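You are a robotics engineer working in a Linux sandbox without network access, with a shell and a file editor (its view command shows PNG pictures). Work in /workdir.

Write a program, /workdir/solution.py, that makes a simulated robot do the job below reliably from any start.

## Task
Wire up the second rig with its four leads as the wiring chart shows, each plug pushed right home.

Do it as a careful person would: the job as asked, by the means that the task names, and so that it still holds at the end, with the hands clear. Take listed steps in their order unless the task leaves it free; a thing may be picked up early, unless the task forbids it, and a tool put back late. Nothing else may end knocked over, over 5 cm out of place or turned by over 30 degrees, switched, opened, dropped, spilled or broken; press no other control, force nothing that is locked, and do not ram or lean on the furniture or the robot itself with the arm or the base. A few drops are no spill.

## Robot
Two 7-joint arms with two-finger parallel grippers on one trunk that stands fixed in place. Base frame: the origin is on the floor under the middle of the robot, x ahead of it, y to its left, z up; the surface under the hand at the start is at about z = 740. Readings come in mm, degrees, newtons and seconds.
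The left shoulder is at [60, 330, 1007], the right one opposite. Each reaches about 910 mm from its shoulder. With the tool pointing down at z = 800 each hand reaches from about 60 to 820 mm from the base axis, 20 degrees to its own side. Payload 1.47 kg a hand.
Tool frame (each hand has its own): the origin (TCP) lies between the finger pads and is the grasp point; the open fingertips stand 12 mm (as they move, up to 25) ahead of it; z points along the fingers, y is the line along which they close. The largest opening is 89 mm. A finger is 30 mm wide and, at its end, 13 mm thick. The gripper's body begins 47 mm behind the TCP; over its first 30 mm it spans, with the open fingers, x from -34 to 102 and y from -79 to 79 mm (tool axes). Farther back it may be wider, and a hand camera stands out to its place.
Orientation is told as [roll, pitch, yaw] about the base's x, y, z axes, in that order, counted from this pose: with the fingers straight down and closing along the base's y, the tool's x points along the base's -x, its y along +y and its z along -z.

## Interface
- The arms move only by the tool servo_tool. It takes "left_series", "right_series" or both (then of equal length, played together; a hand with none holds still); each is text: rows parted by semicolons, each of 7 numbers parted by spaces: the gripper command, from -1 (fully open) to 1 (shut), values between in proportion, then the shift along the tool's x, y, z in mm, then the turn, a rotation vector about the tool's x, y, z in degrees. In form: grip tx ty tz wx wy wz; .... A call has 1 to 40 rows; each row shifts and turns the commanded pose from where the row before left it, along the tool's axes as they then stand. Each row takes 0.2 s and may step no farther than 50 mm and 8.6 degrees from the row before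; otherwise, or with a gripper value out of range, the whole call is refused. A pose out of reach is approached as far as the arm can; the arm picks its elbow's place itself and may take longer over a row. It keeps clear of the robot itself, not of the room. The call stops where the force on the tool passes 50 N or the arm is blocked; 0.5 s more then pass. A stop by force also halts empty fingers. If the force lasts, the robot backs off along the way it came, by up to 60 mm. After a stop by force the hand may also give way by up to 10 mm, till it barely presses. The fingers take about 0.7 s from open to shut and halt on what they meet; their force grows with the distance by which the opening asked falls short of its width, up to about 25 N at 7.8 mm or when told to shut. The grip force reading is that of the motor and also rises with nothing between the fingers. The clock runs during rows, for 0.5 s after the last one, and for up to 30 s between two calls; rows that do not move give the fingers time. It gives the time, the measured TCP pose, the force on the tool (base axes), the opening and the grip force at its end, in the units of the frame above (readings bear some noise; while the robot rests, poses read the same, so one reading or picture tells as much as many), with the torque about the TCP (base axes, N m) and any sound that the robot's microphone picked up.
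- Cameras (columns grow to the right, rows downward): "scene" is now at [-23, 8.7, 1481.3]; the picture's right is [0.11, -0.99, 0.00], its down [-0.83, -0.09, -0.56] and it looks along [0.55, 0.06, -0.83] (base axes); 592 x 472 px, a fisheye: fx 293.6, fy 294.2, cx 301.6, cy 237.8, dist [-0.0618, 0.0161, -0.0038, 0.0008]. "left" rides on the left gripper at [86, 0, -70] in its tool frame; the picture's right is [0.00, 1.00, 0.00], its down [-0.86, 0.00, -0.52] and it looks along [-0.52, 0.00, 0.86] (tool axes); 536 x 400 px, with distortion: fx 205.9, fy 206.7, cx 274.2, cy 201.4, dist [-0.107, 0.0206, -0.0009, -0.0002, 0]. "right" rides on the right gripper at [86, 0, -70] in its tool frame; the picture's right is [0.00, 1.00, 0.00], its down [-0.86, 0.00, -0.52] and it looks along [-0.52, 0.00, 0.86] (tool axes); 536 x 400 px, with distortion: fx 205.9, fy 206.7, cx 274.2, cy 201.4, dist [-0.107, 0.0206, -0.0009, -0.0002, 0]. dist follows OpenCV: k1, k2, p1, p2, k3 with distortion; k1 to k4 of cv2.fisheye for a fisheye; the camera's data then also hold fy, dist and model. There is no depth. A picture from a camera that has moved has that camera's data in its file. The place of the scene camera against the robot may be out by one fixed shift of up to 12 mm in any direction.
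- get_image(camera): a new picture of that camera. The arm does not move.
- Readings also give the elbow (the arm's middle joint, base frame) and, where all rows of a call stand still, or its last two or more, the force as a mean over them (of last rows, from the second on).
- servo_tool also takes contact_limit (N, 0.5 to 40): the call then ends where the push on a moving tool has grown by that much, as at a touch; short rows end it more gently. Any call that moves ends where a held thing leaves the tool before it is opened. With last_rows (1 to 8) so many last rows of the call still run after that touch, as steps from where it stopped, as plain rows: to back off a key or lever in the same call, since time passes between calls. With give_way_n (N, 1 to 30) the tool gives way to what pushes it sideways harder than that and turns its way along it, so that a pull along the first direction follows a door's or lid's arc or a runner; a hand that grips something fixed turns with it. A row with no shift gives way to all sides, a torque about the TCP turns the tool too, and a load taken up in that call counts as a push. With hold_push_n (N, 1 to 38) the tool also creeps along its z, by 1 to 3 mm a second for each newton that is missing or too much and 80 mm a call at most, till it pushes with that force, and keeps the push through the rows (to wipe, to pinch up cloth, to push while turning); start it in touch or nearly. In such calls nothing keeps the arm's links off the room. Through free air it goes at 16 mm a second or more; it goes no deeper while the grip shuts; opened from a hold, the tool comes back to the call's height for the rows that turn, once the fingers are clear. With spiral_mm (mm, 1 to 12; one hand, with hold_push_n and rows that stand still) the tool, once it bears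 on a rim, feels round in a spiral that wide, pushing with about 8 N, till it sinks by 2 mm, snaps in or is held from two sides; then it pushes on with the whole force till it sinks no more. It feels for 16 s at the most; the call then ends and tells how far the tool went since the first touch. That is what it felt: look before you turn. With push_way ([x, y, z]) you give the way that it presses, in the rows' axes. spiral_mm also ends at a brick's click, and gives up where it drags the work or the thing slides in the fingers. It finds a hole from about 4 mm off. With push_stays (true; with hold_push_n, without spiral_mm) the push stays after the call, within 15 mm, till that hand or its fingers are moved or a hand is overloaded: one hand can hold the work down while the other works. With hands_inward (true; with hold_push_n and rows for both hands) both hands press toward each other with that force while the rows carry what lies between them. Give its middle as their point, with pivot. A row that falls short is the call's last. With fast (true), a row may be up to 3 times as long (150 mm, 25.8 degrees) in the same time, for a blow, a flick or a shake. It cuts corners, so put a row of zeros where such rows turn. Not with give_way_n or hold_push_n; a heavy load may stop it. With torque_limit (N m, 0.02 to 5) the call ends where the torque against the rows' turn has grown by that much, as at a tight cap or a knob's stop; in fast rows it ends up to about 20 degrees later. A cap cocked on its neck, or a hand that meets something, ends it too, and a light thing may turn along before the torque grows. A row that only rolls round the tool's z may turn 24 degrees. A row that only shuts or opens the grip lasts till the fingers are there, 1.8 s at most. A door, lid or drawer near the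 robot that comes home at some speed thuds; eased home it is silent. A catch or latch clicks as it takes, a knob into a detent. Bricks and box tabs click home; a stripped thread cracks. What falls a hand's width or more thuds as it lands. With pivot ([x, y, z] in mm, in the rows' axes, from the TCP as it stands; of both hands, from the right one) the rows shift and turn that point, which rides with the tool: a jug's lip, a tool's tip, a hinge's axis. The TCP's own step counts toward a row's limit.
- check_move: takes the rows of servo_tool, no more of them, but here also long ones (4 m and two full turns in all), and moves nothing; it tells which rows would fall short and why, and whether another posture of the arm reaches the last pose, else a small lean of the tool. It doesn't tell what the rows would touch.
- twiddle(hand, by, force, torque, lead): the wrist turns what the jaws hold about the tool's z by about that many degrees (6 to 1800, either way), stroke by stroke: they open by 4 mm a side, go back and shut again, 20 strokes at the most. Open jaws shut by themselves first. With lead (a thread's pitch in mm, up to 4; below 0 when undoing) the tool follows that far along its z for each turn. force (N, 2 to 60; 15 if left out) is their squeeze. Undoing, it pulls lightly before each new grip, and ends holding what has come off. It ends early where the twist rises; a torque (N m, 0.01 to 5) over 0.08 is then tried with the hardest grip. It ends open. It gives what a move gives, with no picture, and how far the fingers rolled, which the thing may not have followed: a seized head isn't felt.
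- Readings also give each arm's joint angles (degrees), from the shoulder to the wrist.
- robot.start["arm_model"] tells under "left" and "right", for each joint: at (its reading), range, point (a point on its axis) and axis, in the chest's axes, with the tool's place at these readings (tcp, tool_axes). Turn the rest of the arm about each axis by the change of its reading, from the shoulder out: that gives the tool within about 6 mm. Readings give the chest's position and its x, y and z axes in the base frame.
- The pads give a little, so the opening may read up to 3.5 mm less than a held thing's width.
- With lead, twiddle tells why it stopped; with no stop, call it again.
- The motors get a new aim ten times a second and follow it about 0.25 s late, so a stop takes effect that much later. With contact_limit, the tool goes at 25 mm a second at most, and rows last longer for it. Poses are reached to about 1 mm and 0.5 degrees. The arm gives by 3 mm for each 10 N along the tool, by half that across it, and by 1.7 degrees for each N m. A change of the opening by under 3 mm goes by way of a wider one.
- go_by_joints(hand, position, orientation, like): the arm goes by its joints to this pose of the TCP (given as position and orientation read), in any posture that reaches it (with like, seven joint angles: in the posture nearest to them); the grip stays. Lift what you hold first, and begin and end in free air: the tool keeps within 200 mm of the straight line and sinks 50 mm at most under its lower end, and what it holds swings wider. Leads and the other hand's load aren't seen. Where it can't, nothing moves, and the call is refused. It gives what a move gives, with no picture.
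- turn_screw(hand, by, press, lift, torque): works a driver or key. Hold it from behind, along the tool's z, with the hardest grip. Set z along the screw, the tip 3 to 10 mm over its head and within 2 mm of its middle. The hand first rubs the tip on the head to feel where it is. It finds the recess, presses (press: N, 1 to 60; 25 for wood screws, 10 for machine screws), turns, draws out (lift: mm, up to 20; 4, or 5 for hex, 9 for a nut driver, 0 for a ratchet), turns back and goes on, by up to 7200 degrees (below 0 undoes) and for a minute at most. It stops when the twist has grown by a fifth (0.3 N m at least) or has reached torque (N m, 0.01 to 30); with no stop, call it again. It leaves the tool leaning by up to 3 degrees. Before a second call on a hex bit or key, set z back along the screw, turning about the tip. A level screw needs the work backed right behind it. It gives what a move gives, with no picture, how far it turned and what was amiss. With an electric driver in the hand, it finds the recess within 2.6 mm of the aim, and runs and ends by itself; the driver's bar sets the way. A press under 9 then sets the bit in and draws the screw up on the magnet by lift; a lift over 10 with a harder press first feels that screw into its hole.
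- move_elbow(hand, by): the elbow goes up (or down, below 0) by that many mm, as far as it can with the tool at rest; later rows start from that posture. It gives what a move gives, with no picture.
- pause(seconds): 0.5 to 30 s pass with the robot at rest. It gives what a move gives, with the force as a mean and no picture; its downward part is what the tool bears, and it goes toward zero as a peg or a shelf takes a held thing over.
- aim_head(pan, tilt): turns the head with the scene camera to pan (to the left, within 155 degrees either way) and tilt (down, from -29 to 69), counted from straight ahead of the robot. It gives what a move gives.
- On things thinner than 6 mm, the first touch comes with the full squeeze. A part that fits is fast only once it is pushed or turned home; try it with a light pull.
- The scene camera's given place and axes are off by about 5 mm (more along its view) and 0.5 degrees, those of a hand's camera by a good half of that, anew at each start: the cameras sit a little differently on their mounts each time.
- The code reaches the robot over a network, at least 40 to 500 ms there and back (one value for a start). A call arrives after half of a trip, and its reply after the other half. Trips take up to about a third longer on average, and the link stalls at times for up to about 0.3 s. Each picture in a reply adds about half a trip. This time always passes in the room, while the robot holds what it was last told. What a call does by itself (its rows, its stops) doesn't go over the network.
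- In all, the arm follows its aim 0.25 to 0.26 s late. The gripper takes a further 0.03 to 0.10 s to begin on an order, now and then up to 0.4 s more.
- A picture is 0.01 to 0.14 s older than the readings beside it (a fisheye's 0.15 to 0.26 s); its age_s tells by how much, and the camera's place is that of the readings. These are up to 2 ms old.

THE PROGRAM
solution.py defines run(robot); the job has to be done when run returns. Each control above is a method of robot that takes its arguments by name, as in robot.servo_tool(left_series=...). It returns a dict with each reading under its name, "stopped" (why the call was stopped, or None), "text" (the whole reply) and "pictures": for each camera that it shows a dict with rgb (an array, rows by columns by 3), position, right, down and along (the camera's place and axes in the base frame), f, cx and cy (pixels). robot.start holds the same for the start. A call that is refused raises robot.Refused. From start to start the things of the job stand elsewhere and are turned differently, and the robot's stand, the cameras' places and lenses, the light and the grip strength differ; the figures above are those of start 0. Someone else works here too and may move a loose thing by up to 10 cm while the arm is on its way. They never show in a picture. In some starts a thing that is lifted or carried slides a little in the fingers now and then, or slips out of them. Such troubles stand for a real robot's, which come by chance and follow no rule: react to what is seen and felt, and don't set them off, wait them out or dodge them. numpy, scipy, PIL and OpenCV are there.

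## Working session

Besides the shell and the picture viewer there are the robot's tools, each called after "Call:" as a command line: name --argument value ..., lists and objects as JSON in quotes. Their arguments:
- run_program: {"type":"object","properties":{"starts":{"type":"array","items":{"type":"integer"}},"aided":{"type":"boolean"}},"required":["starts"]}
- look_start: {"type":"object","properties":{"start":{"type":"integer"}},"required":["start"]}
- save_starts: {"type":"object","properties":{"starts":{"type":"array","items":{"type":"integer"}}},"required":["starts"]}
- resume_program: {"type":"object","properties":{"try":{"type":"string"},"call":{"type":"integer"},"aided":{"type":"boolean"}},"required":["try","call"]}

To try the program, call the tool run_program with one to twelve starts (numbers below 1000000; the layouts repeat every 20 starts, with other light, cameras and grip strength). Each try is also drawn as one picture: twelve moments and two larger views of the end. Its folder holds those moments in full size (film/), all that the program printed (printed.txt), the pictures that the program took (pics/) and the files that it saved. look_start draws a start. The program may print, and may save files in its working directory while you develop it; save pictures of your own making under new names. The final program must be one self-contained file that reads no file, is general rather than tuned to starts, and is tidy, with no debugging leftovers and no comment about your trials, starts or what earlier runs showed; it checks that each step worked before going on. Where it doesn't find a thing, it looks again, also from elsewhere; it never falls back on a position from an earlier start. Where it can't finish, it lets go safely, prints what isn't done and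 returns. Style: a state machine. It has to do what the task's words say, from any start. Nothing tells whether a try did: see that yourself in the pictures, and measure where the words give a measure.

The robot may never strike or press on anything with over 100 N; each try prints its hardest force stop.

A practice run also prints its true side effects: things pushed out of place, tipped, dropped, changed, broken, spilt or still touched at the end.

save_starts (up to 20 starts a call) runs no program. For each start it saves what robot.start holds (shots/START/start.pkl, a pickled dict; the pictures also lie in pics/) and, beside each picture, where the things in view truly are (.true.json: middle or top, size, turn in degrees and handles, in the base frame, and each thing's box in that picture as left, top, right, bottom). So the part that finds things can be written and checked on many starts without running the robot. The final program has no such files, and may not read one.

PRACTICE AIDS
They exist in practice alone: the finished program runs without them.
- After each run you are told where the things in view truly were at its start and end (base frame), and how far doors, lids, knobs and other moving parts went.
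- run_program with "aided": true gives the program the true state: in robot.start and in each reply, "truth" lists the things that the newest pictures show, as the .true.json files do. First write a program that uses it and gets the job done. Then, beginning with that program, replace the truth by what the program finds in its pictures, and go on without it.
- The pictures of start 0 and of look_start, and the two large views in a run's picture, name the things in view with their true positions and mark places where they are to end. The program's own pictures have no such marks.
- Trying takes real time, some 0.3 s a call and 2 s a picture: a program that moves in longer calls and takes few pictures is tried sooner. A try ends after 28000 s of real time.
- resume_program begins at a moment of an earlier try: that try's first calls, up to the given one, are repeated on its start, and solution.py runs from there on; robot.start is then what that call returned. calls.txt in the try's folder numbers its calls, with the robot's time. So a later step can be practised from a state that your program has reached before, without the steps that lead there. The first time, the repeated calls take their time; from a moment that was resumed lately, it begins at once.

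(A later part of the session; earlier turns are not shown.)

```bash
cd /workdir && wc -l src/*.py && cat src/10_head.py src/20_view.py src/30_rig.py
```

```text
  102 src/10_head.py
   91 src/20_view.py
  121 src/30_rig.py
  163 src/40_leads.py
   59 src/45_seat.py
  323 src/50_plan.py
  137 src/60_arms.py
  425 src/70_job.py
   58 src/90_dev.py
 1479 total
"""Wires up the second rig: eight plugs of four leads go into the sockets that the chart names.

The hand cameras first measure the sockets, and with them their own seats on the hands. Then, plug
by plug, the table is mapped, a plug is chosen, gripped from above, carried level to its socket and
pushed until it snaps home. Units are mm, degrees and newtons, in the base frame.
"""
import functools
from collections import Counter
from contextlib import suppress
from dataclasses import dataclass, replace

import cv2
import numpy as np
from scipy.ndimage import gaussian_filter1d, map_coordinates
from scipy.optimize import least_squares, minimize
from scipy.spatial import ConvexHull
from scipy.spatial.transform import Rotation


@dataclass(frozen=True)
class Shape:
    """A kind of plug: its moulded body, its metal tip and the hole that takes it."""
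    width: float
    height: float
    length: float
    tip: float
    hole: tuple

    @property
    def flat(self):
        return self.width > self.height


USB = Shape(17, 10, 26, 9, (13.5, 6))
BARREL = Shape(12, 12, 26, 10, (6.5, 6.5))
JACK = Shape(12, 12, 26, 14, (4.5, 4.5))

# The wiring chart, and the plugs on each lead.
CHART = {
    "red": ("supply OUT", "driver POWER"),
    "blue": ("driver DATA", "computer ARM"),
    "yellow": ("computer KEYS", "keypad OUT"),
    "white": ("computer CAM", "camera OUT"),
}
SHAPES = {"red": BARREL, "blue": USB, "yellow": JACK, "white": USB}
COLOURS = {socket: colour for colour, sockets in CHART.items() for socket in sockets}

# The build of the rig, counted to the left along its front from the middle of the row of boxes.
PANEL = {
    "supply OUT": (263, BARREL), "driver POWER": (184, BARREL), "driver DATA": (128, USB),
    "computer ARM": (54, USB), "computer SPARE": (6, USB), "computer KEYS": (-42, JACK),
    "computer CAM": (-90, USB), "keypad OUT": (-174, JACK), "camera OUT": (-264, USB),
}
BOXES = {"blue": (156, 108), "green": (-174, 72), "orange": (-264, 68)}
BOX_HEIGHT, BOX_DEPTH = 56, 60
SOCKET_HEIGHT = 26
PLATE = (23.5, 15.5)
BENCH_SPAN, BENCH_DEPTH = (-420, 355), 310
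TABLE_GUESS = 740

CABLE_WIDTH, CABLE_LENGTH = 3.5, 355
GRIP_BEHIND_FRONT, TIP_PIVOT = 21, 6
LEAST_MATCH = 0.5
TOLERATED_CLUTTER = 50
HOOK, DETOUR = 40, 20
PUSH, MOST_TENSION = 18, 5
SEEMING_GAP, MOST_GAP, MOST_SKEW = 0.7, 0.65, 4
MOST_ROUNDS = 45

STIFFNESS = 2.3
SHOULDER = (60, 330)
ARM_REACH, REACH_ACROSS = 740, 170
WRIST_RANGE = (-70, 190)
POSTURE = [-100, 60, 120, 130, -45, 90, -145]
UP = np.array([0.0, 0.0, 1.0])
HANDS = {"left": 1, "right": -1}


class Setback(Exception):
    """A step did not do what it should have."""


def heading(yaw):
    """The level unit vectors along a yaw and to its left."""
    c, s = np.cos(np.radians(yaw)), np.sin(np.radians(yaw))
    return np.array([c, s, 0.0]), np.array([-s, c, 0.0])


def wrap(angle):
    return (angle + 180) % 360 - 180


def attitude(yaw=0.0, pitch=0.0, roll=0.0):
    """The tool's axes, as columns, for an orientation as the robot tells it."""
    return Rotation.from_euler("xyz", [roll, pitch, yaw], degrees=True).as_matrix() @ np.diag([-1.0, 1, -1])


def fingertip(opening):
    """How far the fingertips stand ahead of the TCP."""
    return float(np.interp(opening, [0, 18, 31, 45, 67, 89], [24.8, 25.2, 24.9, 23.6, 19.7, 12.3]))


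# ---------------------------------------------------------------------------------------- cameras

class View:
    """A hand camera's picture, with the place it was taken from."""

    def __init__(self, picture, tcp, tool, opening, seat):
        self.picture = picture
        self.rgb = np.asarray(picture["rgb"], np.float32)
        self.tcp, self.tool, self.opening = tcp, tool, opening
        self.reseat(seat)

    def reseat(self, seat):
        """Corrects the camera's given place by a shift and a turn in its own axes."""
        axes = np.array([self.picture[k] for k in ("right", "down", "along")], float)
        self.eye = np.asarray(self.picture["position"], float) + seat[:3] @ axes
        self.axes = Rotation.from_rotvec(seat[3:], degrees=True).as_matrix() @ axes

    def project(self, points):
        local = (points - self.eye) @ self.axes.T
        depth = np.maximum(local[..., 2], 1e-3)
        a, b = np.clip(local[..., 0] / depth, -3, 3), np.clip(local[..., 1] / depth, -3, 3)
        k1, k2, p1, p2, k3 = self.picture["dist"]
        r2 = a * a + b * b
        gain = 1 + r2 * (k1 + r2 * (k2 + r2 * k3))
        u = a * gain + 2 * p1 * a * b + p2 * (r2 + 2 * a * a)
        v = b * gain + 2 * p2 * a * b + p1 * (r2 + 2 * b * b)
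        return np.stack([u * self.picture["f"] + self.picture["cx"],
                         v * self.picture["fy"] + self.picture["cy"]], -1)

    def unhidden(self, points):
        """Whether the line of sight to each point misses the hand's own fingers and body."""
        eye = (self.eye - self.tcp) @ self.tool
        sight = (points - self.eye) @ self.tool
        forward = np.maximum(-sight[..., 0], 1e-3)
        near, far = (np.minimum((eye[0] - x) / forward, 1) for x in (17, -17))
        above_tips = fingertip(self.opening) + 2 - (eye[2] + near * sight[..., 2])
        beside = np.abs(eye[1] + near * sight[..., 1]) - self.opening / 2
        between = np.abs(eye[1] + far * sight[..., 1]) < self.opening / 2 - 1
        clear = (above_tips < 0) | (near >= 1) | between | (beside > 16 + 1.3 * above_tips)
        return clear & (forward < 2.1 * sight[..., 2])

    def sample(self, points):
        """The colours at a grid of points in space, and which of them are in sight."""
        pixels = self.project(points).astype(np.float32)
        colours = cv2.remap(self.rgb, pixels[..., 0], pixels[..., 1], cv2.INTER_CUBIC,
                            borderMode=cv2.BORDER_REPLICATE)
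        inside = ((pixels > 1) & (pixels < np.array(self.rgb.shape[1::-1]) - 2)).all(-1)
        return np.maximum(colours, 0), inside & self.unhidden(points)


class Sheet:
    """A rectangular grid of points in space: the rows run along one axis, the columns along the other."""

    def __init__(self, origin, row_axis, row_span, column_axis, column_span, step):
        self.origin, self.step = np.asarray(origin, float), step
        self.axes = np.array([row_axis, column_axis], float)
        self.low = np.array([row_span[0], column_span[0]], float)
        self.rows = np.arange(row_span[0], row_span[1] + step / 2, step)
        self.columns = np.arange(column_span[0], column_span[1] + step / 2, step)
        self.points = self.origin + self.rows[:, None, None] * self.axes[0] + self.columns[:, None] * self.axes[1]

    def point(self, cell):
        return self.origin + (self.low + np.asarray(cell) * self.step) @ self.axes

    def cell(self, points):
        return ((points - self.origin) @ self.axes.T - self.low) / self.step


def mosaic(views, sheet):
    """A sheet's colours, each from the nearest view that has it in sight, and which ones were seen."""
    colours = np.zeros(sheet.points.shape, np.float32)
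    nearest = np.full(sheet.points.shape[:2], np.inf)
    for view in views:
        sampled, seen = view.sample(sheet.points)
        distance = np.linalg.norm(sheet.points - view.eye, axis=-1)
        better = seen & (distance < nearest)
        colours[better], nearest[better] = sampled[better], distance[better]
    return colours, np.isfinite(nearest)


def summit(score):
    """The highest cell of a map, to a fraction of a cell, and its height."""
    row, column = np.unravel_index(np.argmax(score), score.shape)
    cell = np.array([row, column], float)
    for axis, line in enumerate((score[:, column], score[row])):
        i = int(cell[axis])
        if 0 < i < len(line) - 1:
            cell[axis] += (line[i + 1] - line[i - 1]) / (2 * max(2 * line[i] - line[i - 1] - line[i + 1], 1e-9))
    return cell, float(score[row, column])


# ---------------------------------------------------------------------------------------- the rig

class Rig:
    """The row of boxes: the middle of its front at the sockets' height, and its sockets."""

    def __init__(self, middle, yaw):
        self.middle, self.yaw = np.asarray(middle, float), yaw
        self.inward, self.left = heading(yaw)
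        self.table = self.middle[2] - SOCKET_HEIGHT
        self.sockets = {name: self.middle + along * self.left for name, (along, _) in PANEL.items()}

    def place(self, before, along, height):
        """The point so far before the front, so far left of its middle and so high over the table."""
        return self.middle - before * self.inward + along * self.left + (height - SOCKET_HEIGHT) * UP

    def before(self, points):
        return (self.middle - points) @ self.inward

    def along(self, points):
        return (points - self.middle) @ self.left


def find_rig(views):
    """Finds the rig roughly by the tops of its blue, green and orange boxes."""
    sheet = Sheet([0, 0, TABLE_GUESS + BOX_HEIGHT], [1, 0, 0], (330, 900), [0, 1, 0], (-600, 600), 3)
    colours, seen = mosaic(views, sheet)
    r, g, b = np.moveaxis(colours / np.median(colours[seen], axis=0), -1, 0)
    total = np.maximum(np.maximum(r, g), b) + 0.15
    masks = {"blue": (b - r > 0.5 * total) & (b - g > 0.25 * total),
             "green": (g - r > 0.3 * total) & (g - b > 0.15 * total),
             "orange": (r - g > 0.3 * total) & (g - b > 0.12 * total)}
    masks = {colour: cv2.morphologyEx(mask.astype(np.float32), cv2.MORPH_CLOSE, np.ones((9, 9)))
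             for colour, mask in masks.items()}
    offsets = np.stack(np.meshgrid(np.arange(-66, 67), np.arange(-110, 111), indexing="ij"), -1) * sheet.step
    best = (0.0, None)
    for yaw in range(-24, 25, 2):
        depth, along = (offsets @ axis[:2] for axis in heading(yaw))
        scores = []
        for colour, (middle, width) in BOXES.items():
            aside = np.abs(along - middle) - width / 2
            top = (aside < 0) & (depth > 0) & (depth < BOX_DEPTH)
            rim = (aside < 12) & (depth > 0) & (depth < BOX_DEPTH + 15) & ~top
            kernel = (top / top.sum() - 0.7 * rim / rim.sum()).astype(np.float32)
            scores.append(cv2.filter2D(masks[colour], -1, kernel, borderType=cv2.BORDER_CONSTANT))
        cell, score = summit(np.mean(scores, axis=0))
        if score > best[0]:
            best = (score, Rig(sheet.point(cell) + (SOCKET_HEIGHT - BOX_HEIGHT) * UP, yaw))
    return best[1] if best[0] > 0.35 else None


def soft_box(sheet, height, width):
    """A rectangle about a sheet's origin, with edges a millimetre wide."""
    return np.outer(np.clip(height / 2 - np.abs(sheet.rows) + 0.5, 0, 1),
                    np.clip(width / 2 - np.abs(sheet.columns) + 0.5, 0, 1))


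def find_socket(view, rig, name, slack):
    """The pixel of a socket, found as a pale plate with a dark hole within slack mm of its place."""
    place, shape = rig.sockets[name], PANEL[name][1]
    sight = place - view.eye
    if sight @ rig.inward < 0.45 * np.linalg.norm(sight) or np.linalg.norm(sight) > 270:
        return None
    high, wide, step = PLATE[1] / 2 + 3.25, PLATE[0] / 2 + 4.25, 1 / 3
    model = Sheet(place, UP, (-high, high), rig.left, (-wide, wide), step)
    if shape.flat:
        hole = soft_box(model, shape.hole[1], shape.hole[0])
    else:
        hole = np.clip(shape.hole[0] / 2 + 0.5 - np.hypot(model.rows[:, None], model.columns), 0, 1)
    template = cv2.GaussianBlur((soft_box(model, PLATE[1], PLATE[0]) - hole).astype(np.float32), (0, 0), 1.5)
    sheet = Sheet(place, UP, (-high - slack, high + slack), rig.left, (-wide - slack, wide + slack), step)
    colours, seen = view.sample(sheet.points)
    corner, score = summit(cv2.matchTemplate(colours.min(-1), template, cv2.TM_CCOEFF_NORMED))
    row, column = np.round(corner).astype(int)
    if score < 0.7 or not seen[row:row + template.shape[0], column:column + template.shape[1]].all():
        return None
    return view.project(sheet.point(corner + (np.array(template.shape) - 1) / 2))


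def measure_rig(rig, views, seats, slack):
    """Fits the sockets and the cameras' seats to all sightings; views are (hand, view) pairs.

    Returns the measured rig and, for each socket, the number of sightings that agree with it.
    """
    names = list(PANEL)
    sightings = []
    for hand, view in views:
        found = [(i, find_socket(view, rig, name, slack)) for i, name in enumerate(names)]
        found = [(i, pixel) for i, pixel in found if pixel is not None]
        if found:
            sightings.append((hand, view, [i for i, _ in found], np.array([pixel for _, pixel in found])))

    def unpack(x):
        fitted = Rig(x[:3], x[3])
        sockets = np.array(list(fitted.sockets.values())) + x[16:].reshape(-1, 3)
        return fitted, sockets, dict(zip(HANDS, x[4:16].reshape(2, 6)))

    def misses(x):
        _, sockets, trial = unpack(x)
        for hand, view, indices, pixels in sightings:
            view.reseat(trial[hand])
            yield indices, view.project(sockets[indices]) - pixels

    def residuals(x):
        priors = [(x[:4] - start[:4]) / [30, 30, 5, 10], x[4:16] / np.tile([3, 3, 3, 0.4, 0.4, 0.4], 2), x[16:] / 0.4]
        return np.concatenate([miss.ravel() / 0.25 for _, miss in misses(x)] + priors)

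    start = np.concatenate([rig.middle, [rig.yaw], *seats.values(), np.zeros(3 * len(names))])
    solution = least_squares(residuals, start, loss="soft_l1", f_scale=1.5).x
    fitted, sockets, trial = unpack(solution)
    fitted.sockets = dict(zip(names, sockets))
    support = dict.fromkeys(names, 0)
    for indices, miss in misses(solution):
        for i, pixels in zip(indices, np.linalg.norm(miss, axis=1)):
            support[names[i]] += int(pixels < 1)
    seats.update(trial)
    for hand, view in views:
        view.reseat(seats[hand])
    return fitted, support
```

```bash
cd /workdir && cat src/40_leads.py src/45_seat.py
```

```text
# --------------------------------------------------------------------------------------- the leads

@dataclass
class Plug:
    """A plug: the middle of its body and the way its tip points."""
    colour: str
    centre: np.ndarray
    yaw: float
    score: float = 1.0

    @property
    def shape(self):
        return SHAPES[self.colour]

    def point(self, ahead, aside=0.0):
        forward, left = heading(self.yaw)
        return self.centre + np.multiply.outer(ahead, forward) + np.multiply.outer(aside, left)


def ramp(values, low, high):
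    return np.clip((values - low) / (high - low), 0, 1).astype(np.float32)


class Plan:
    """How much of each lead's colour one view shows, drawn on a level sheet over the table."""

    def __init__(self, view, rig, height=6, reach=300):
        self.eye, self.found = view.eye, {}
        span = np.clip(rig.along(view.eye) + np.array([-reach, reach]), *BENCH_SPAN)
        self.sheet = Sheet(rig.place(0, 0, height), rig.inward, (-BENCH_DEPTH, -2), rig.left, span, 1)
        colours, seen = view.sample(self.sheet.points)
        self.seen = seen.astype(np.float32)
        tint = np.median(colours[seen], axis=0)
        balanced = colours * (tint.mean() / tint)
        table = self.table_brightness(balanced, tint.mean())
        headroom = np.clip(245 - table, 25, table)
        # A hue counts only if it shows both as taken and balanced: a clipped white has no tint.
        hues = np.minimum(self.hues(colours), self.hues(balanced)) / table
        # Edges are sharper in brightness than in hue, so a patch must also differ from the table in that.
        brighter = (balanced.max(-1) - table) / headroom
        cover = ramp(np.maximum(brighter, 1 - balanced.min(-1) / table), 0.25, 0.7) * self.seen
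        self.inks = {}
        for colour, hue in zip(("red", "blue", "yellow"), hues):
            strongest = np.maximum(cv2.dilate(hue.astype(np.float32), np.ones((15, 15))), 0.3)
            glossy = ramp(brighter, 0.5, 0.8) * ramp(hue, 0.12, 0.22)
            self.inks[colour] = cover * np.maximum(ramp(hue / strongest, 0.25, 0.6), glossy)
        hueless = 1 - cv2.dilate(ramp(hues.max(0), 0.1, 0.22), np.ones((3, 3)))
        self.inks["white"] = ramp((colours.min(-1) - table) / headroom, 0.2, 0.6) * hueless * self.seen

    @staticmethod
    def hues(colours):
        r, g, b = np.moveaxis(colours, -1, 0)
        return np.array([r - g - 1.5 * np.maximum(g - b, 0), b - r, np.minimum(r, g) - b - 0.4 * np.maximum(r - g, 0)])

    def table_brightness(self, balanced, typical):
        """The brightness of the bare table at each cell, shadows included."""
        grey = balanced.mean(-1).astype(np.float32)
        plain = (self.seen > 0) & (np.ptp(balanced, axis=-1) < 0.15 * grey + 6)
        table = np.full_like(grey, typical)
        for sigma, margin in ((25, 1.5), (12, 1.25), (8, 1.15)):
            weight = (plain & (grey < margin * table)).astype(np.float32)
            table = ((cv2.GaussianBlur(grey * weight, (0, 0), sigma) + 0.01 * table)
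                     / (cv2.GaussianBlur(weight, (0, 0), sigma) + 0.01))
        return np.maximum(table, 0.4 * typical)

    def cell(self, points):
        """Where the lines of sight through some points meet the sheet."""
        sight = points - self.eye
        return self.sheet.cell(self.eye + sight * (self.sheet.origin[2] - self.eye[2]) / sight[..., 2:])

    def read(self, layer, points):
        return map_coordinates(layer, np.moveaxis(self.cell(points), -1, 0), order=1, output=np.float32)

    def distance(self, plug):
        """How far off this view is from a plug; far more if part of the plug is out of sight."""
        in_sight = self.read(self.seen, plug.point(np.arange(-25, 16, 5))).mean()
        return np.linalg.norm(plug.centre - self.eye) / max(in_sight, 0.01) ** 2

    def fit(self, guess, turns):
        """The plug that matches the picture best near a guess, trying the given turns first."""
        ahead, aside, weights = outline(guess.colour)

        def moved(change):
            return Plug(guess.colour, guess.centre + [change[0], change[1], 0], wrap(guess.yaw + 3 * change[2]))

        def misfit(change):
            return -float(weights @ self.read(self.inks[guess.colour], moved(change).point(ahead, aside)))

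        start = min((np.array([0, 0, turn / 3]) for turn in turns), key=misfit)
        simplex = start + np.vstack([np.zeros(3), 2.5 * np.eye(3)])
        best = minimize(misfit, start, method="Nelder-Mead",
                        options={"initial_simplex": simplex, "xatol": 0.1, "fatol": 1e-3})
        return replace(moved(best.x), score=-best.fun)

    def plugs(self, colour):
        """The plugs of a colour that lie in sight, the best matches first."""
        if colour in self.found:
            return self.found[colour]
        body = cv2.GaussianBlur(self.inks[colour], (0, 0), SHAPES[colour].width / 2.5)
        found = []
        for _ in range(10):
            cell, strength = summit(body)
            if strength < 0.4:
                break
            cv2.circle(body, (round(cell[1]), round(cell[0])), 14, 0, -1)
            plug = self.fit(Plug(colour, self.sheet.point(cell), 0), range(0, 360, 10))
            found += [plug, self.fit(plug, [180])]
        self.found[colour] = distinct(plug for plug in found if plug.score > LEAST_MATCH)
        return self.found[colour]


@functools.cache
def outline(colour):
    """Points on and around a plug, with weights that add up to 1 over a perfect match."""
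    shape = SHAPES[colour]
    ahead, aside = np.meshgrid(np.arange(-45, 40, 1.25), np.arange(-15, 15.1, 1.25))
    # Seen aslant, a round body looks a little longer than it is.
    half = shape.length / 2 + (0 if shape.flat else 1)
    front, back, side, beside = ahead - half, -ahead - half, np.abs(aside) - shape.width / 2, np.abs(aside)
    tip = (front < shape.tip + 1) & (beside < shape.hole[0] / 2 + 1) & (colour == "white")
    parts = [
        (0.8, (front < 0) & (back < 0) & (side < 0)),
        (0.2, (back > 1) & (back < 25) & (beside < 1.5)),
        (-0.5, (front < 0) & (back < 0) & (side > 1) & (side < 6)),
        (-0.25, (front > 0) & (front < 6) & (side < 0) & ~tip),
        (-0.2, (back > 0) & (back < 6) & (side < 0) & (beside > 4)),
        (-0.15, (front > shape.tip + 2) & (front < shape.tip + 12) & (beside < 2)),
    ]
    weights = sum(weight * part / max(part.sum(), 1) for weight, part in parts)
    return ahead[weights != 0], aside[weights != 0], weights[weights != 0]


def nearest(plans, plug):
    return min(plans, key=lambda plan: plan.distance(plug))


def ink_at(plans, colour, points):
    """How much of a colour lies at points on the table, each told by the nearest view that has it in sight."""
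    distances = [np.linalg.norm(points - plan.eye, axis=-1) + 1000 * (plan.read(plan.seen, points) < 0.99)
                 for plan in plans]
    inks = np.array([plan.read(plan.inks[colour], points) for plan in plans])
    return np.take_along_axis(inks, np.argmin(distances, axis=0)[None], 0)[0]


def find_plugs(plans, colour):
    """The plugs of a colour, each as told by a view that sees its place about as well as any."""
    found = []
    for plan in plans:
        for plug in plan.plugs(colour):
            if plan.distance(plug) < 1.1 * nearest(plans, plug).distance(plug):
                found.append(plug)
    return distinct(found)


def distinct(plugs):
    """The best of each group of plugs that are one and the same."""
    kept = []
    for plug in sorted(plugs, key=lambda plug: -plug.score):
        if all(np.linalg.norm((plug.centre - other.centre)[:2]) > 14 for other in kept):
            kept.append(plug)
    return kept



@dataclass
class Seating:
    """How a plug sits in a socket: its gap to the plate and its turn from square."""
    gap: float
    yaw: float
    pitch: float

    @property
    def fault(self):
        """Above 1 if the plug is not right home."""
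        return max((self.gap - SEEMING_GAP) / MOST_GAP, np.hypot(self.yaw, self.pitch) / MOST_SKEW)

    def place(self, rig, socket, points):
        """Where points on the plug are, given as ahead, left and up from the front of its body."""
        turn = Rotation.from_euler("yz", [self.pitch, rig.yaw + self.yaw], degrees=True)
        pivot = rig.sockets[socket] + (TIP_PIVOT - self.gap) * rig.inward
        return pivot + turn.apply(np.subtract(points, [TIP_PIVOT, 0, 0]))


def solids(shape):
    """The corners of a plug's body and of the sleeve behind it."""
    angles = np.radians(np.arange(0, 360, 22.5))
    ring = np.stack([0 * angles, np.cos(angles), np.sin(angles)], -1)
    section = (np.sign(ring[2::4]) if shape.flat else ring) * [0, shape.width / 2, shape.height / 2]
    back = [-shape.length, 0, 0]
    return np.vstack([section, section + back]), np.vstack([3.5 * ring + back, 2.5 * ring + back - [10, 0, 0]])


def depth_inside(corners, cells):
    """How far each cell lies inside the outline of a convex solid, given the cells of its corners."""
    edges = ConvexHull(corners).equations
    return -(cells @ edges[:, :2].T + edges[:, 2]).max(-1)


def measure_seating(plans, rig, socket):
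    """Fits a plug's outline to the three nearest views of a socket; None if no plug is in it."""
    colour, shape = COLOURS[socket], SHAPES[COLOURS[socket]]
    points = Sheet(rig.sockets[socket], -rig.inward, (15, 37), rig.left, (-24, 24), 1).points.reshape(-1, 3)
    plans = sorted(plans, key=lambda plan: np.linalg.norm(plan.eye - rig.sockets[socket]))[:3]
    inks = np.array([plan.read(plan.inks[colour], points) for plan in plans])

    def outlines(x):
        """The outline in each view for a seating, swollen by the last figure."""
        # The shaded underside hardly shows, so the outline lies a little high.
        corners = [Seating(*x[:3]).place(rig, socket, solid) + 0.6 * UP for solid in solids(shape)]
        inside = [[depth_inside(plan.cell(solid), plan.cell(points)) for solid in corners] for plan in plans]
        return ramp(np.max(inside, axis=1) + np.tanh(x[3]), -1, 1)

    def misfit(x):
        return float(np.sum((outlines(x) - inks) ** 2))

    start = min(([gap, yaw, 0, 0] for gap in (0, 6) for yaw in range(-21, 22, 7)), key=misfit)
    simplex = start + np.vstack([np.zeros(4), np.diag([1.5, 3, 3, 0.5])])
    x = minimize(misfit, start, method="Nelder-Mead", options={"initial_simplex": simplex, "xatol": 0.05}).x
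    seating, drawn = Seating(*x[:3]), outlines(x)
    plausible = -3 < seating.gap < shape.tip + 1 and abs(seating.yaw) < 35 and abs(seating.pitch) < 22
    return seating if plausible and np.sum(drawn * inks) > 0.55 * np.sum(drawn ** 2) else None
```

```bash
cd /workdir && cat src/50_plan.py src/60_arms.py
```

```text
# ----------------------------------------------------------------------------------------- planning

@dataclass
class Grip:
    """Where the fingers take a plug or its cable, and how wide it is there."""
    centre: np.ndarray
    yaw: float
    width: float
    cost: float

    @property
    def opening(self):
        return self.width + 11


@dataclass
class Move:
    """Takes a plug to its socket or, given a spot, only to a better place on the table."""
    hand: str
    plug: Plug
    socket: str
    grip: Grip
    tool_yaw: float
    cost: float
    spot: Plug = None


def follow_cable(plan, plug):
    """Points 8 mm apart on the cable that leaves a plug, each with the yaw that leads back to the plug."""
    point, yaw, trail = plug.point(-plug.shape.length / 2 - 8), plug.yaw, []
    for _ in range(14):
        trail.append((point, yaw))
        turns = np.arange(-24, 25, 4)
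        reaches = np.arange(3, 19, 3)[:, None]
        inks = [plan.read(plan.inks[plug.colour], point - reaches * heading(yaw + turn)[0]).mean() for turn in turns]
        if max(inks) < 0.1:
            break
        yaw += float(np.average(turns, weights=np.power(inks, 4)))
        point = point - 8 * heading(yaw)[0]
    return trail


class Clutter:
    """A map of all that is in the way of the fingers about one plug, lying or hanging over the table."""

    def __init__(self, plans, rig, plug, trail, neighbours, reach):
        self.sheet = Sheet(plug.centre, rig.inward, (-reach, reach), rig.left, (-reach, reach), 2)
        heights = np.arange(2, SOCKET_HEIGHT + 3, 4) + rig.table - plug.centre[2]
        points = self.sheet.points + heights[:, None, None, None] * UP
        least = np.full(points.shape[:-1], np.inf)
        for plan in plans:
            seen = plan.read(plan.seen, points) > 0.99
            least[seen] = np.minimum(least, plan.read(self.others(plan, plug, trail), points))[seen]
        # Cables that hang from the sockets, and other plugs, are worse than cables that lie flat.
        hanging = ramp(-rig.before(self.sheet.points), -100, -60)
        self.map = ramp(np.where(np.isfinite(least), least, 0).max(0), 0.2, 0.4) * (1 + 3 * hanging)
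        for other in neighbours:
            ends = np.round(self.sheet.cell(other.point(np.array([-0.3, 0.3]) * other.shape.length))).astype(int)
            cv2.line(self.map, ends[0, ::-1].tolist(), ends[1, ::-1].tolist(), 4, round(other.shape.width / 2))

    @staticmethod
    def others(plan, plug, trail):
        """A view's ink but for that of the plug itself and the start of its cable."""
        def stroke(points, width):
            cells = np.round(plan.sheet.cell(np.array(points))[:, ::-1]).astype(np.int32)
            return cv2.polylines(np.ones(plan.seen.shape, np.float32), [cells], False, 0, int(width))

        shape, slant = plug.shape, np.linalg.norm((plug.centre - plan.eye)[:2]) / (plan.eye - plug.centre)[2]
        body = stroke(plug.point(np.array([-0.4, 0.4]) * shape.length), shape.width + 10 + 8 * slant)
        tip = stroke(plug.point(np.array([-0.3 * shape.length, 0.5 * shape.length + shape.tip - 3])), shape.width + 2)
        own = body * tip * stroke([plug.centre] + [point for point, _ in trail], 14)
        inks = [ink * (own if colour == plug.colour else tip if colour == "white" else np.maximum(tip, 0.4))
                for colour, ink in plan.inks.items()]
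        return cv2.dilate(np.max(inks, axis=0), np.ones((3, 3)))

    def under(self, centres, yaw, opening, margin=0):
        """How many square millimetres of it the fingers would meet, those between them counted most."""
        ahead, aside = np.meshgrid(np.arange(-16 - margin, 17 + margin, 2),
                                   np.linspace(-1, 1, 31) * (opening / 2 + 14 + margin))
        weights = np.where(np.abs(aside) < opening / 2 + 6 + margin, 1, 0.25) * 2 * (aside[1, 0] - aside[0, 0])
        forward, left = heading(yaw)
        points = centres[..., None, None, :] + ahead[..., None] * forward + aside[..., None] * left
        cells = np.moveaxis(self.sheet.cell(points), -1, 0)
        return (map_coordinates(self.map, cells, order=1) * weights).sum((-2, -1))


def clear_of_boxes(rig, grip):
    """Whether the fingers, which widen upward, stay off the boxes."""
    slant = np.radians(grip.yaw - rig.yaw)
    return rig.before(grip.centre) > 17 * abs(np.cos(slant)) + (grip.opening / 2 + 30) * abs(np.sin(slant))


def tool_yaws(hand, yaw, turn, either_way):
    """The tool's yaws for a grip from which the wrist can still make a turn."""
    for tool_yaw in wrap(yaw) + np.arange(-360, 361, 180 if either_way else 360):
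        if all(WRIST_RANGE[0] <= HANDS[hand] * end <= WRIST_RANGE[1] for end in (tool_yaw, tool_yaw + turn)):
            yield tool_yaw


def far_side(colour, other):
    """To which side another lead's sockets lie if the two leads are too short to be hooked together, else 0."""
    gap = min((PANEL[theirs][0] - PANEL[ours][0] for ours in CHART[colour] for theirs in CHART[other]), key=abs)
    return np.sign(gap) if abs(gap) > 200 else 0


def polyline(*corners):
    return np.concatenate([np.linspace(start, end, 20) for start, end in zip(corners, corners[1:])])


def gap_between(first, second):
    return np.linalg.norm(first[:, None] - second, axis=-1).min()


class Forecast:
    """Foresees how the leads will lie as plugs go in, to find an order in which no cable covers a loose plug."""

    def __init__(self, rig, pairs):
        self.rig, self.pairs = rig, pairs
        self.course, self.hindrance, self.trouble = map(functools.cache, (self.course, self.hindrance, self.trouble))

    def course(self, colour, loose):
        """Points along a lead while only some of its ends are loose: a U of the cable's length, open to the rig."""
        if len(loose) == 2:
            first, second = (self.pairs[socket] for socket in loose)
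            return polyline(first.point(20), first.point(-180), second.point(-180), second.point(20))
        first, second = ([self.pairs[socket].centre] * 2 if socket in loose
                         else [self.rig.place(before, PANEL[socket][0], 6) for before in (13, 55)]
                         for socket in CHART[colour])
        half = (CABLE_LENGTH + 45 - 42 * (2 - len(loose))) / 2
        depth = np.sqrt(max(half ** 2 - np.sum((first[1] - second[1]) ** 2) / 4, 0))
        bottom, aside = (first[1] + second[1]) / 2 - 0.87 * depth * self.rig.inward, 28 * self.rig.left
        return polyline(*first, bottom + aside, bottom - aside, *second[::-1])

    def cover(self, plug, colour, loose=frozenset()):
        """How much a lead is in the way of the fingers at a plug; most where it hangs from its sockets."""
        course = self.course(colour, loose)
        nearness = np.exp(-(np.linalg.norm(course - plug.point(-7), axis=1) / 32) ** 2)
        return np.max(nearness * np.where(self.rig.before(course) < 110, 4, 2))

    def hindrance(self, socket, colour, loose):
        """What another lead adds to the cost of a plug: by covering it, or by being dragged or hooked on its way."""
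        plug = self.pairs[socket]
        way = polyline(plug.centre, self.rig.place(75, PANEL[socket][0], 6))
        crossing = np.exp(-(gap_between(self.course(colour, loose), way) / 30) ** 2)
        toll = HOOK if far_side(plug.colour, colour) else 1.5 * (len(loose) == 1)
        return 2 * np.tanh(self.cover(plug, colour, loose) / 2) + toll * crossing

    def step(self, socket, loose):
        plug, rig = self.pairs[socket], self.rig
        cost = sum(self.hindrance(socket, colour, loose & frozenset(sockets))
                   for colour, sockets in CHART.items() if colour != plug.colour)
        for twin in loose & frozenset(CHART[plug.colour]) - {socket}:
            lane, start, along = PANEL[socket][0], rig.along(plug.centre), rig.along(self.pairs[twin].centre)
            cost += 2 * np.exp(-((along - lane) / 35) ** 2) + 3 * ((along - lane) * (along - start) < 0)
        return cost

    def trouble(self, loose, first=None):
        """The least cost of putting in all of the loose plugs, starting with any or with a given one."""
        if first:
            return self.step(first, loose) + self.trouble(loose - {first})
        return min((self.trouble(loose, socket) for socket in loose), default=0.0)

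    def regret(self, socket):
        """How much more trouble is foreseen if this plug goes in next."""
        return self.trouble(frozenset(self.pairs), socket) - self.trouble(frozenset(self.pairs))

    def threatened(self, socket):
        """The other plugs that this plug's lead is foreseen to cover by the time their turn comes."""
        colour, loose = COLOURS[socket], frozenset(self.pairs) - {socket}
        while loose:
            other = min(sorted(loose), key=functools.partial(self.trouble, loose))
            if COLOURS[other] != colour and self.cover(self.pairs[other], colour, loose & frozenset(CHART[colour])) > 1:
                yield other
            loose -= {other}


class Planner:
    """Lists what can be done next with the loose plugs, the most promising moves first."""

    def __init__(self, rig, plans, pairs, tries, misses):
        self.rig, self.plans, self.pairs, self.tries, self.misses = rig, plans, pairs, tries, misses
        self.trails = {socket: follow_cable(nearest(plans, plug), plug) for socket, plug in pairs.items()}
        self.forecast, self.clutter = Forecast(rig, pairs), {}

    def moves(self):
        """Plain insertions, then shifts of plugs that have none, then insertions that may hook leads together."""
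        insertions = self.gather(self.insertions, self.pairs, 56)
        for move in insertions:
            if move.cost < DETOUR:
                yield from self.gather(self.clearances, self.forecast.threatened(move.socket), 120)
                yield move
        shifts = self.gather(self.shifts, self.pairs, 210)
        for shift in shifts:
            needless = any(move.socket == shift.socket for move in insertions) and not self.fenced(shift.socket)
            shift.cost += DETOUR + 2 * self.tries[shift.socket] + HOOK * needless
        yield from sorted(shifts + [move for move in insertions if move.cost >= DETOUR],
                          key=lambda move: move.cost)

    def gather(self, kind, sockets, reach):
        """All moves of a kind for some plugs, the cheapest first; the clutter is mapped so far around each."""
        moves = []
        for socket in sockets:
            plug = self.pairs[socket]
            neighbours = [other for other in self.pairs.values() if other is not plug]
            self.clutter[socket] = Clutter(self.plans, self.rig, plug, self.trails[socket], neighbours, reach)
            moves += [replace(move, cost=move.cost + self.tries[socket] / 2) for move in kind(socket, plug)]
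        return sorted((move for move in moves if np.isfinite(move.cost)), key=lambda move: move.cost)

    def grip(self, socket, centre, yaw, width, cost):
        grip = Grip(centre, yaw, width, cost)
        grip.cost += float(self.clutter[socket].under(centre, yaw, grip.opening)) / TOLERATED_CLUTTER
        return grip if clear_of_boxes(self.rig, grip) else replace(grip, cost=np.inf)

    def stretch(self, hand, *places):
        """A cost that grows as a hand has to reach farther from its shoulder."""
        shoulder = np.array([SHOULDER[0], HANDS[hand] * SHOULDER[1]])
        distance = max(np.linalg.norm(place[:2] - shoulder) for place in places)
        across = max(-HANDS[hand] * self.rig.along(place) for place in places)
        return distance / 1000 if distance < ARM_REACH and across < REACH_ACROSS else np.inf

    def insertions(self, socket, plug):
        """Moves that take a plug straight to its socket; after two misses it is shifted first."""
        grips = [self.grip(socket, plug.point(plug.shape.length / 2 - GRIP_BEHIND_FRONT - back),
                           plug.yaw, plug.shape.width, back / 25) for back in (0, 3.5, 7)]
        grip = min(grips, key=lambda grip: grip.cost)
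        if grip.cost > 1 or self.misses[socket] >= 2:
            return
        cost = grip.cost + self.forecast.regret(socket) + HOOK * self.fenced(socket)
        for hand in HANDS:
            stretch = self.stretch(hand, plug.centre, self.rig.sockets[socket])
            for tool_yaw in tool_yaws(hand, plug.yaw, wrap(self.rig.yaw - plug.yaw), False):
                yield Move(hand, plug, socket, grip, tool_yaw, cost + stretch)

    def fenced(self, socket, start=None):
        """Whether a plug's way to its socket leads over a lead that it must not be hooked to."""
        plug = self.pairs[socket]
        start = plug.centre if start is None else start
        end = self.rig.place(75, PANEL[socket][0], 3)
        way = start + np.multiply.outer(np.linspace(0, 1, 200), end - start)
        inks = [ink_at(self.plans, colour, way) for colour in CHART if far_side(plug.colour, colour)]
        return any(ink.max() > 0.5 for ink in inks)

    def lifts(self, socket, plug):
        return [self.grip(socket, plug.point(ahead), plug.yaw, plug.shape.width, abs(ahead) / 60)
                for ahead in range(-21, 22, 7)]

    def clearances(self, socket, plug):
        """Moves that lift a plug, while it still lies free, a short way out of the path of a lead that is to come."""
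        grip = min(self.lifts(socket, plug), key=lambda grip: grip.cost)
        if grip.cost < 1 and self.tries[socket] < 2 and not self.fenced(socket):
            near = [replace(spot, yaw=plug.yaw) for spot in self.lifted_spots(plug)
                    if np.linalg.norm(spot.centre - plug.centre) < 65 and self.threat(spot) < 0.7]
            cost, spot = self.best_spot(socket, [spot for spot in near if self.crowding(socket, spot, 4) < 0.5])
            if spot:
                yield from self.shifts_to(socket, grip, spot, cost)

    def shifts(self, socket, plug):
        """Moves that take a plug to a clear spot, lifted by its body or dragged by its cable."""
        drags = [self.grip(socket, point, yaw, CABLE_WIDTH, 0.6 + i / 25)
                 for i, (point, yaw) in enumerate(self.trails[socket][3:-2])]
        grips = drags if drags and self.fenced(socket) else self.lifts(socket, plug) + drags
        skipped = self.tries[socket] // 3 % max(len(grips) - 3, 1)
        lifted = self.best_spot(socket, self.lifted_spots(plug))
        for grip in sorted(grips, key=lambda grip: grip.cost)[skipped:skipped + 4]:
            dragged = grip.width == CABLE_WIDTH
            cost, spot = self.best_spot(socket, self.dragged_spots(socket, plug, grip)) if dragged else lifted
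            if spot:
                yield from self.shifts_to(socket, grip, spot, cost)

    def shifts_to(self, socket, grip, spot, cost):
        plug = self.pairs[socket]
        for hand in HANDS:
            stretch = self.stretch(hand, grip.centre, spot.centre)
            for tool_yaw in tool_yaws(hand, grip.yaw, wrap(spot.yaw - plug.yaw), True):
                yield Move(hand, plug, socket, grip, tool_yaw,
                           grip.cost + cost / 3 + stretch + abs(tool_yaw) / 900, spot)

    def lifted_spots(self, plug):
        """Where a plug may be set down pointing at the rig; not far back, whence its cable would push it."""
        centres = Sheet(plug.centre, self.rig.inward, (-135, 135), self.rig.left, (-150, 150), 15).points
        ahead = (centres - plug.centre) @ heading(plug.yaw)[0]
        return [Plug(plug.colour, centre, self.rig.yaw) for centre in centres[ahead > -35]]

    def dragged_spots(self, socket, plug, grip):
        """Where a plug trails to as its cable is drawn back, as far as the table and the lead's other end allow."""
        link = (plug.centre - grip.centre) * [1, 1, 0]
        length, link_yaw = np.linalg.norm(link), np.degrees(np.arctan2(link[1], link[0]))
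        anchors = [self.rig.place(37, PANEL[other][0], 6) for other in CHART[plug.colour] if other not in self.pairs]
        spots = []
        for veer in range(-75, 76, 15):
            for distance in range(30, 150, 15):
                goal = grip.centre - distance * heading(link_yaw + veer)[0]
                lag = 2 * np.degrees(np.arctan(np.tan(np.radians(veer / 2)) * np.exp(-distance / length)))
                if (60 < self.rig.before(goal) < 275 and abs(self.rig.along(goal)) < 310
                        and all(np.linalg.norm(goal - anchor) < CABLE_LENGTH - length - 40 for anchor in anchors)):
                    centre = goal + length * heading(link_yaw + veer - lag)[0]
                    spots.append(Plug(plug.colour, centre, wrap(plug.yaw + veer - lag)))
        return spots

    def threat(self, plug):
        """How much the other leads that are still to be plugged in would cover a plug."""
        pending = {other.colour for other in self.pairs.values()} - {plug.colour}
        return sum(self.forecast.cover(plug, colour) for colour in pending)

    def crowding(self, socket, spot, margin):
        return float(self.clutter[socket].under(spot.centre, spot.yaw, 28, margin)) / TOLERATED_CLUTTER

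    def best_spot(self, socket, spots):
        """The cost of the spot that is easiest to take the plug from, and that spot: free, near and in line."""
        plug, rig, rated = self.pairs[socket], self.rig, []
        # A lead that is loose at both ends is kept farther from the table's edge.
        farthest = 205 if all(end in self.pairs for end in CHART[plug.colour]) else 235
        for spot in spots:
            if 55 < rig.before(spot.centre) < farthest and abs(rig.along(spot.centre)) < 290:
                cost = (self.crowding(socket, spot, 14) + 2 * self.threat(spot)
                        + np.linalg.norm(spot.centre - plug.centre) / 100 + abs(wrap(spot.yaw - rig.yaw)) / 90
                        + abs(rig.along(spot.centre) - PANEL[socket][0]) / 150)
                rated.append((cost, spot))
        best = sorted(rated, key=lambda pair: pair[0])[:30]
        return min(((cost + 5 * self.fenced(socket, spot.centre), spot) for cost, spot in best),
                   key=lambda pair: pair[0], default=(np.inf, None))


# ---------------------------------------------------------------------------------------- the arms

STILL = np.zeros(6)


class Arms:
    """Moves the hands to poses in the base frame and keeps the newest readings."""

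    def __init__(self, robot):
        self.robot, self.reading, self.sounds = robot, dict(robot.start), []
        self.aim = {hand: self.pose(hand) for hand in HANDS}
        self.grip = dict.fromkeys(HANDS, -1.0)
        self.seats = {hand: np.zeros(6) for hand in HANDS}

    def pose(self, hand):
        roll, pitch, yaw = self.reading[f"{hand}_orientation"]
        return np.array(self.reading[f"{hand}_position"], float), attitude(yaw, pitch, roll)

    def yaw(self, hand):
        """The hand's yaw, counted on through the half turn on the side to which its wrist turns far."""
        middle = HANDS[hand] * np.mean(WRIST_RANGE)
        return middle + wrap(self.reading[f"{hand}_orientation"][2] - middle)

    def opening(self, hand):
        return self.reading[f"{hand}_gripper_width"]

    def force(self, hand):
        return np.array(self.reading[f"{hand}_contact_force"], float)

    def listen(self, reply):
        self.sounds += [line for line in reply["text"].splitlines() if line.startswith("heard")]
        return reply

    def heard(self, sound):
        return any(sound in line for line in self.sounds)

    def forget(self, sound):
        self.sounds = [line.replace(sound, "") for line in self.sounds]

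    def look(self, hand):
        picture = self.listen(self.robot.get_image(camera=hand))["pictures"][hand]
        return View(picture, *self.pose(hand), self.opening(hand), self.seats[hand])

    def set_opening(self, hand, opening):
        """Sets the opening that the next rows ask for; 0 squeezes."""
        self.grip[hand] = float(np.interp(opening, [0, 10.7, 17.8, 30.7, 44.9, 89], [1, 0.75, 0.6, 0.3, 0, -1]))

    def series(self, hand, rows):
        return {f"{hand}_series": ";".join(" ".join(f"{v:.3f}" for v in (self.grip[hand], *row)) for row in rows)}

    def play(self, hand, rows, **options):
        """Plays rows, in as many calls as it takes; tells why it was stopped."""
        for first in range(0, len(rows), 40):
            reply = self.listen(self.robot.servo_tool(**self.series(hand, rows[first:first + 40]), **options))
            self.reading.update(reply)
            if reply["stopped"]:
                self.aim[hand] = self.pose(hand)
                return reply["stopped"]
        return None

    def work_fingers(self, hand, opening):
        self.set_opening(hand, opening)
        self.play(hand, [STILL] * 3)

    def rows_to(self, hand, poses, speed, turn_speed=35):
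        """Rows that lead through the poses, each leg eased in and out."""
        (position, tool), rows = self.aim[hand], []
        for goal, goal_tool in poses:
            shift, turn = goal - position, Rotation.from_matrix(tool.T @ goal_tool).as_rotvec(degrees=True)
            count = int(max(np.linalg.norm(shift) / speed, np.linalg.norm(turn) / turn_speed) / 0.2 * 1.3) + 1
            weights = np.minimum(np.minimum(np.arange(count), np.arange(count)[::-1]) + 0.7, max(count / 5, 0.7))
            for share in weights / weights.sum():
                rows.append(np.concatenate([share * shift @ tool, share * turn]))
                tool = tool @ Rotation.from_rotvec(share * turn, degrees=True).as_matrix()
            position = goal
        return rows

    def move(self, hand, poses, speed=200, **options):
        """Takes a hand through a list of (position, tool) poses; to be stopped or to fall short is a setback."""
        stopped = self.play(hand, self.rows_to(hand, poses, speed) + [STILL], **options)
        if stopped:
            raise Setback(f"a move was stopped: {stopped}")
        (goal, goal_tool), (position, tool) = poses[-1], self.pose(hand)
        slant = Rotation.from_matrix(goal_tool.T @ tool).as_rotvec(degrees=True)
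        if np.linalg.norm(position - goal) > 8 or np.linalg.norm(slant) > 4:
            self.aim[hand] = position, tool
            raise Setback(f"the {hand} hand fell short of its pose")
        # Where the hand comes to rest tells, with some scatter, where it is really aimed.
        self.aim[hand] = (goal + position) / 2, goal_tool @ Rotation.from_rotvec(slant / 2, degrees=True).as_matrix()

    def go(self, hand, position, tool, speed=200):
        self.move(hand, [(position, tool)], speed)

    def twisted(self, hand):
        """Whether an arm is far from the posture in which it reaches all over the bench."""
        joints = self.reading[f"{hand}_joint angles"]
        return joints[1] < 10 or np.abs(np.subtract(joints, POSTURE))[:5].max() > 140

    def untwist(self, hand, position):
        """Takes an arm by its joints to that posture, with the fingers down at a place in free air."""
        try:
            reply = self.robot.go_by_joints(hand=hand, position=position.tolist(), orientation=[0, 0, 0], like=POSTURE)
        except self.robot.Refused as refusal:
            raise Setback(f"the {hand} arm cannot change its posture: {refusal}") from refusal
        self.reading.update(self.listen(reply))
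        self.aim[hand] = self.pose(hand)

    def creep(self, hand, position, tool, run_up):
        """Comes to a pose in short steps along a run-up, so that the joints' friction is allowed for."""
        for share in (1, 0.7, 0.45, 0.2, 0):
            self.go(hand, position - share * run_up, tool, 60)

    def feel(self, hand, shift, limit, step=3):
        """Shifts a hand slowly until the push on it has grown by the limit; tells whether it touched."""
        position, tool = self.aim[hand]
        count = int(np.linalg.norm(shift) / step) + 1
        rows = [np.concatenate([shift @ tool / count, np.zeros(3)])] * count
        touched = self.play(hand, rows + [STILL], contact_limit=limit) is not None
        share = (self.pose(hand)[0] - position) @ shift / (shift @ shift) if touched else 1
        self.aim[hand] = position + share * shift, tool
        return touched

    def push(self, hand, way, force, **options):
        """Pushes along a direction; the hand is then aimed beyond its place by as much as the arm gives."""
        position, tool = self.aim[hand]
        self.play(hand, [STILL] * 8, hold_push_n=force, push_way=np.round(way @ tool, 3).tolist(), **options)
        self.aim[hand] = position + way * ((self.pose(hand)[0] - position - self.force(hand) / STIFFNESS) @ way), tool

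    def reaches(self, hand, poses):
        (position, tool), rows = self.aim[hand], []
        for goal, goal_tool in poses:
            turn = Rotation.from_matrix(tool.T @ goal_tool).as_rotvec(degrees=True)
            rows.append(np.concatenate([(goal - position) @ tool, turn]))
            position, tool = goal, goal_tool
        return "short" not in self.listen(self.robot.check_move(**self.series(hand, rows)))["text"]
```

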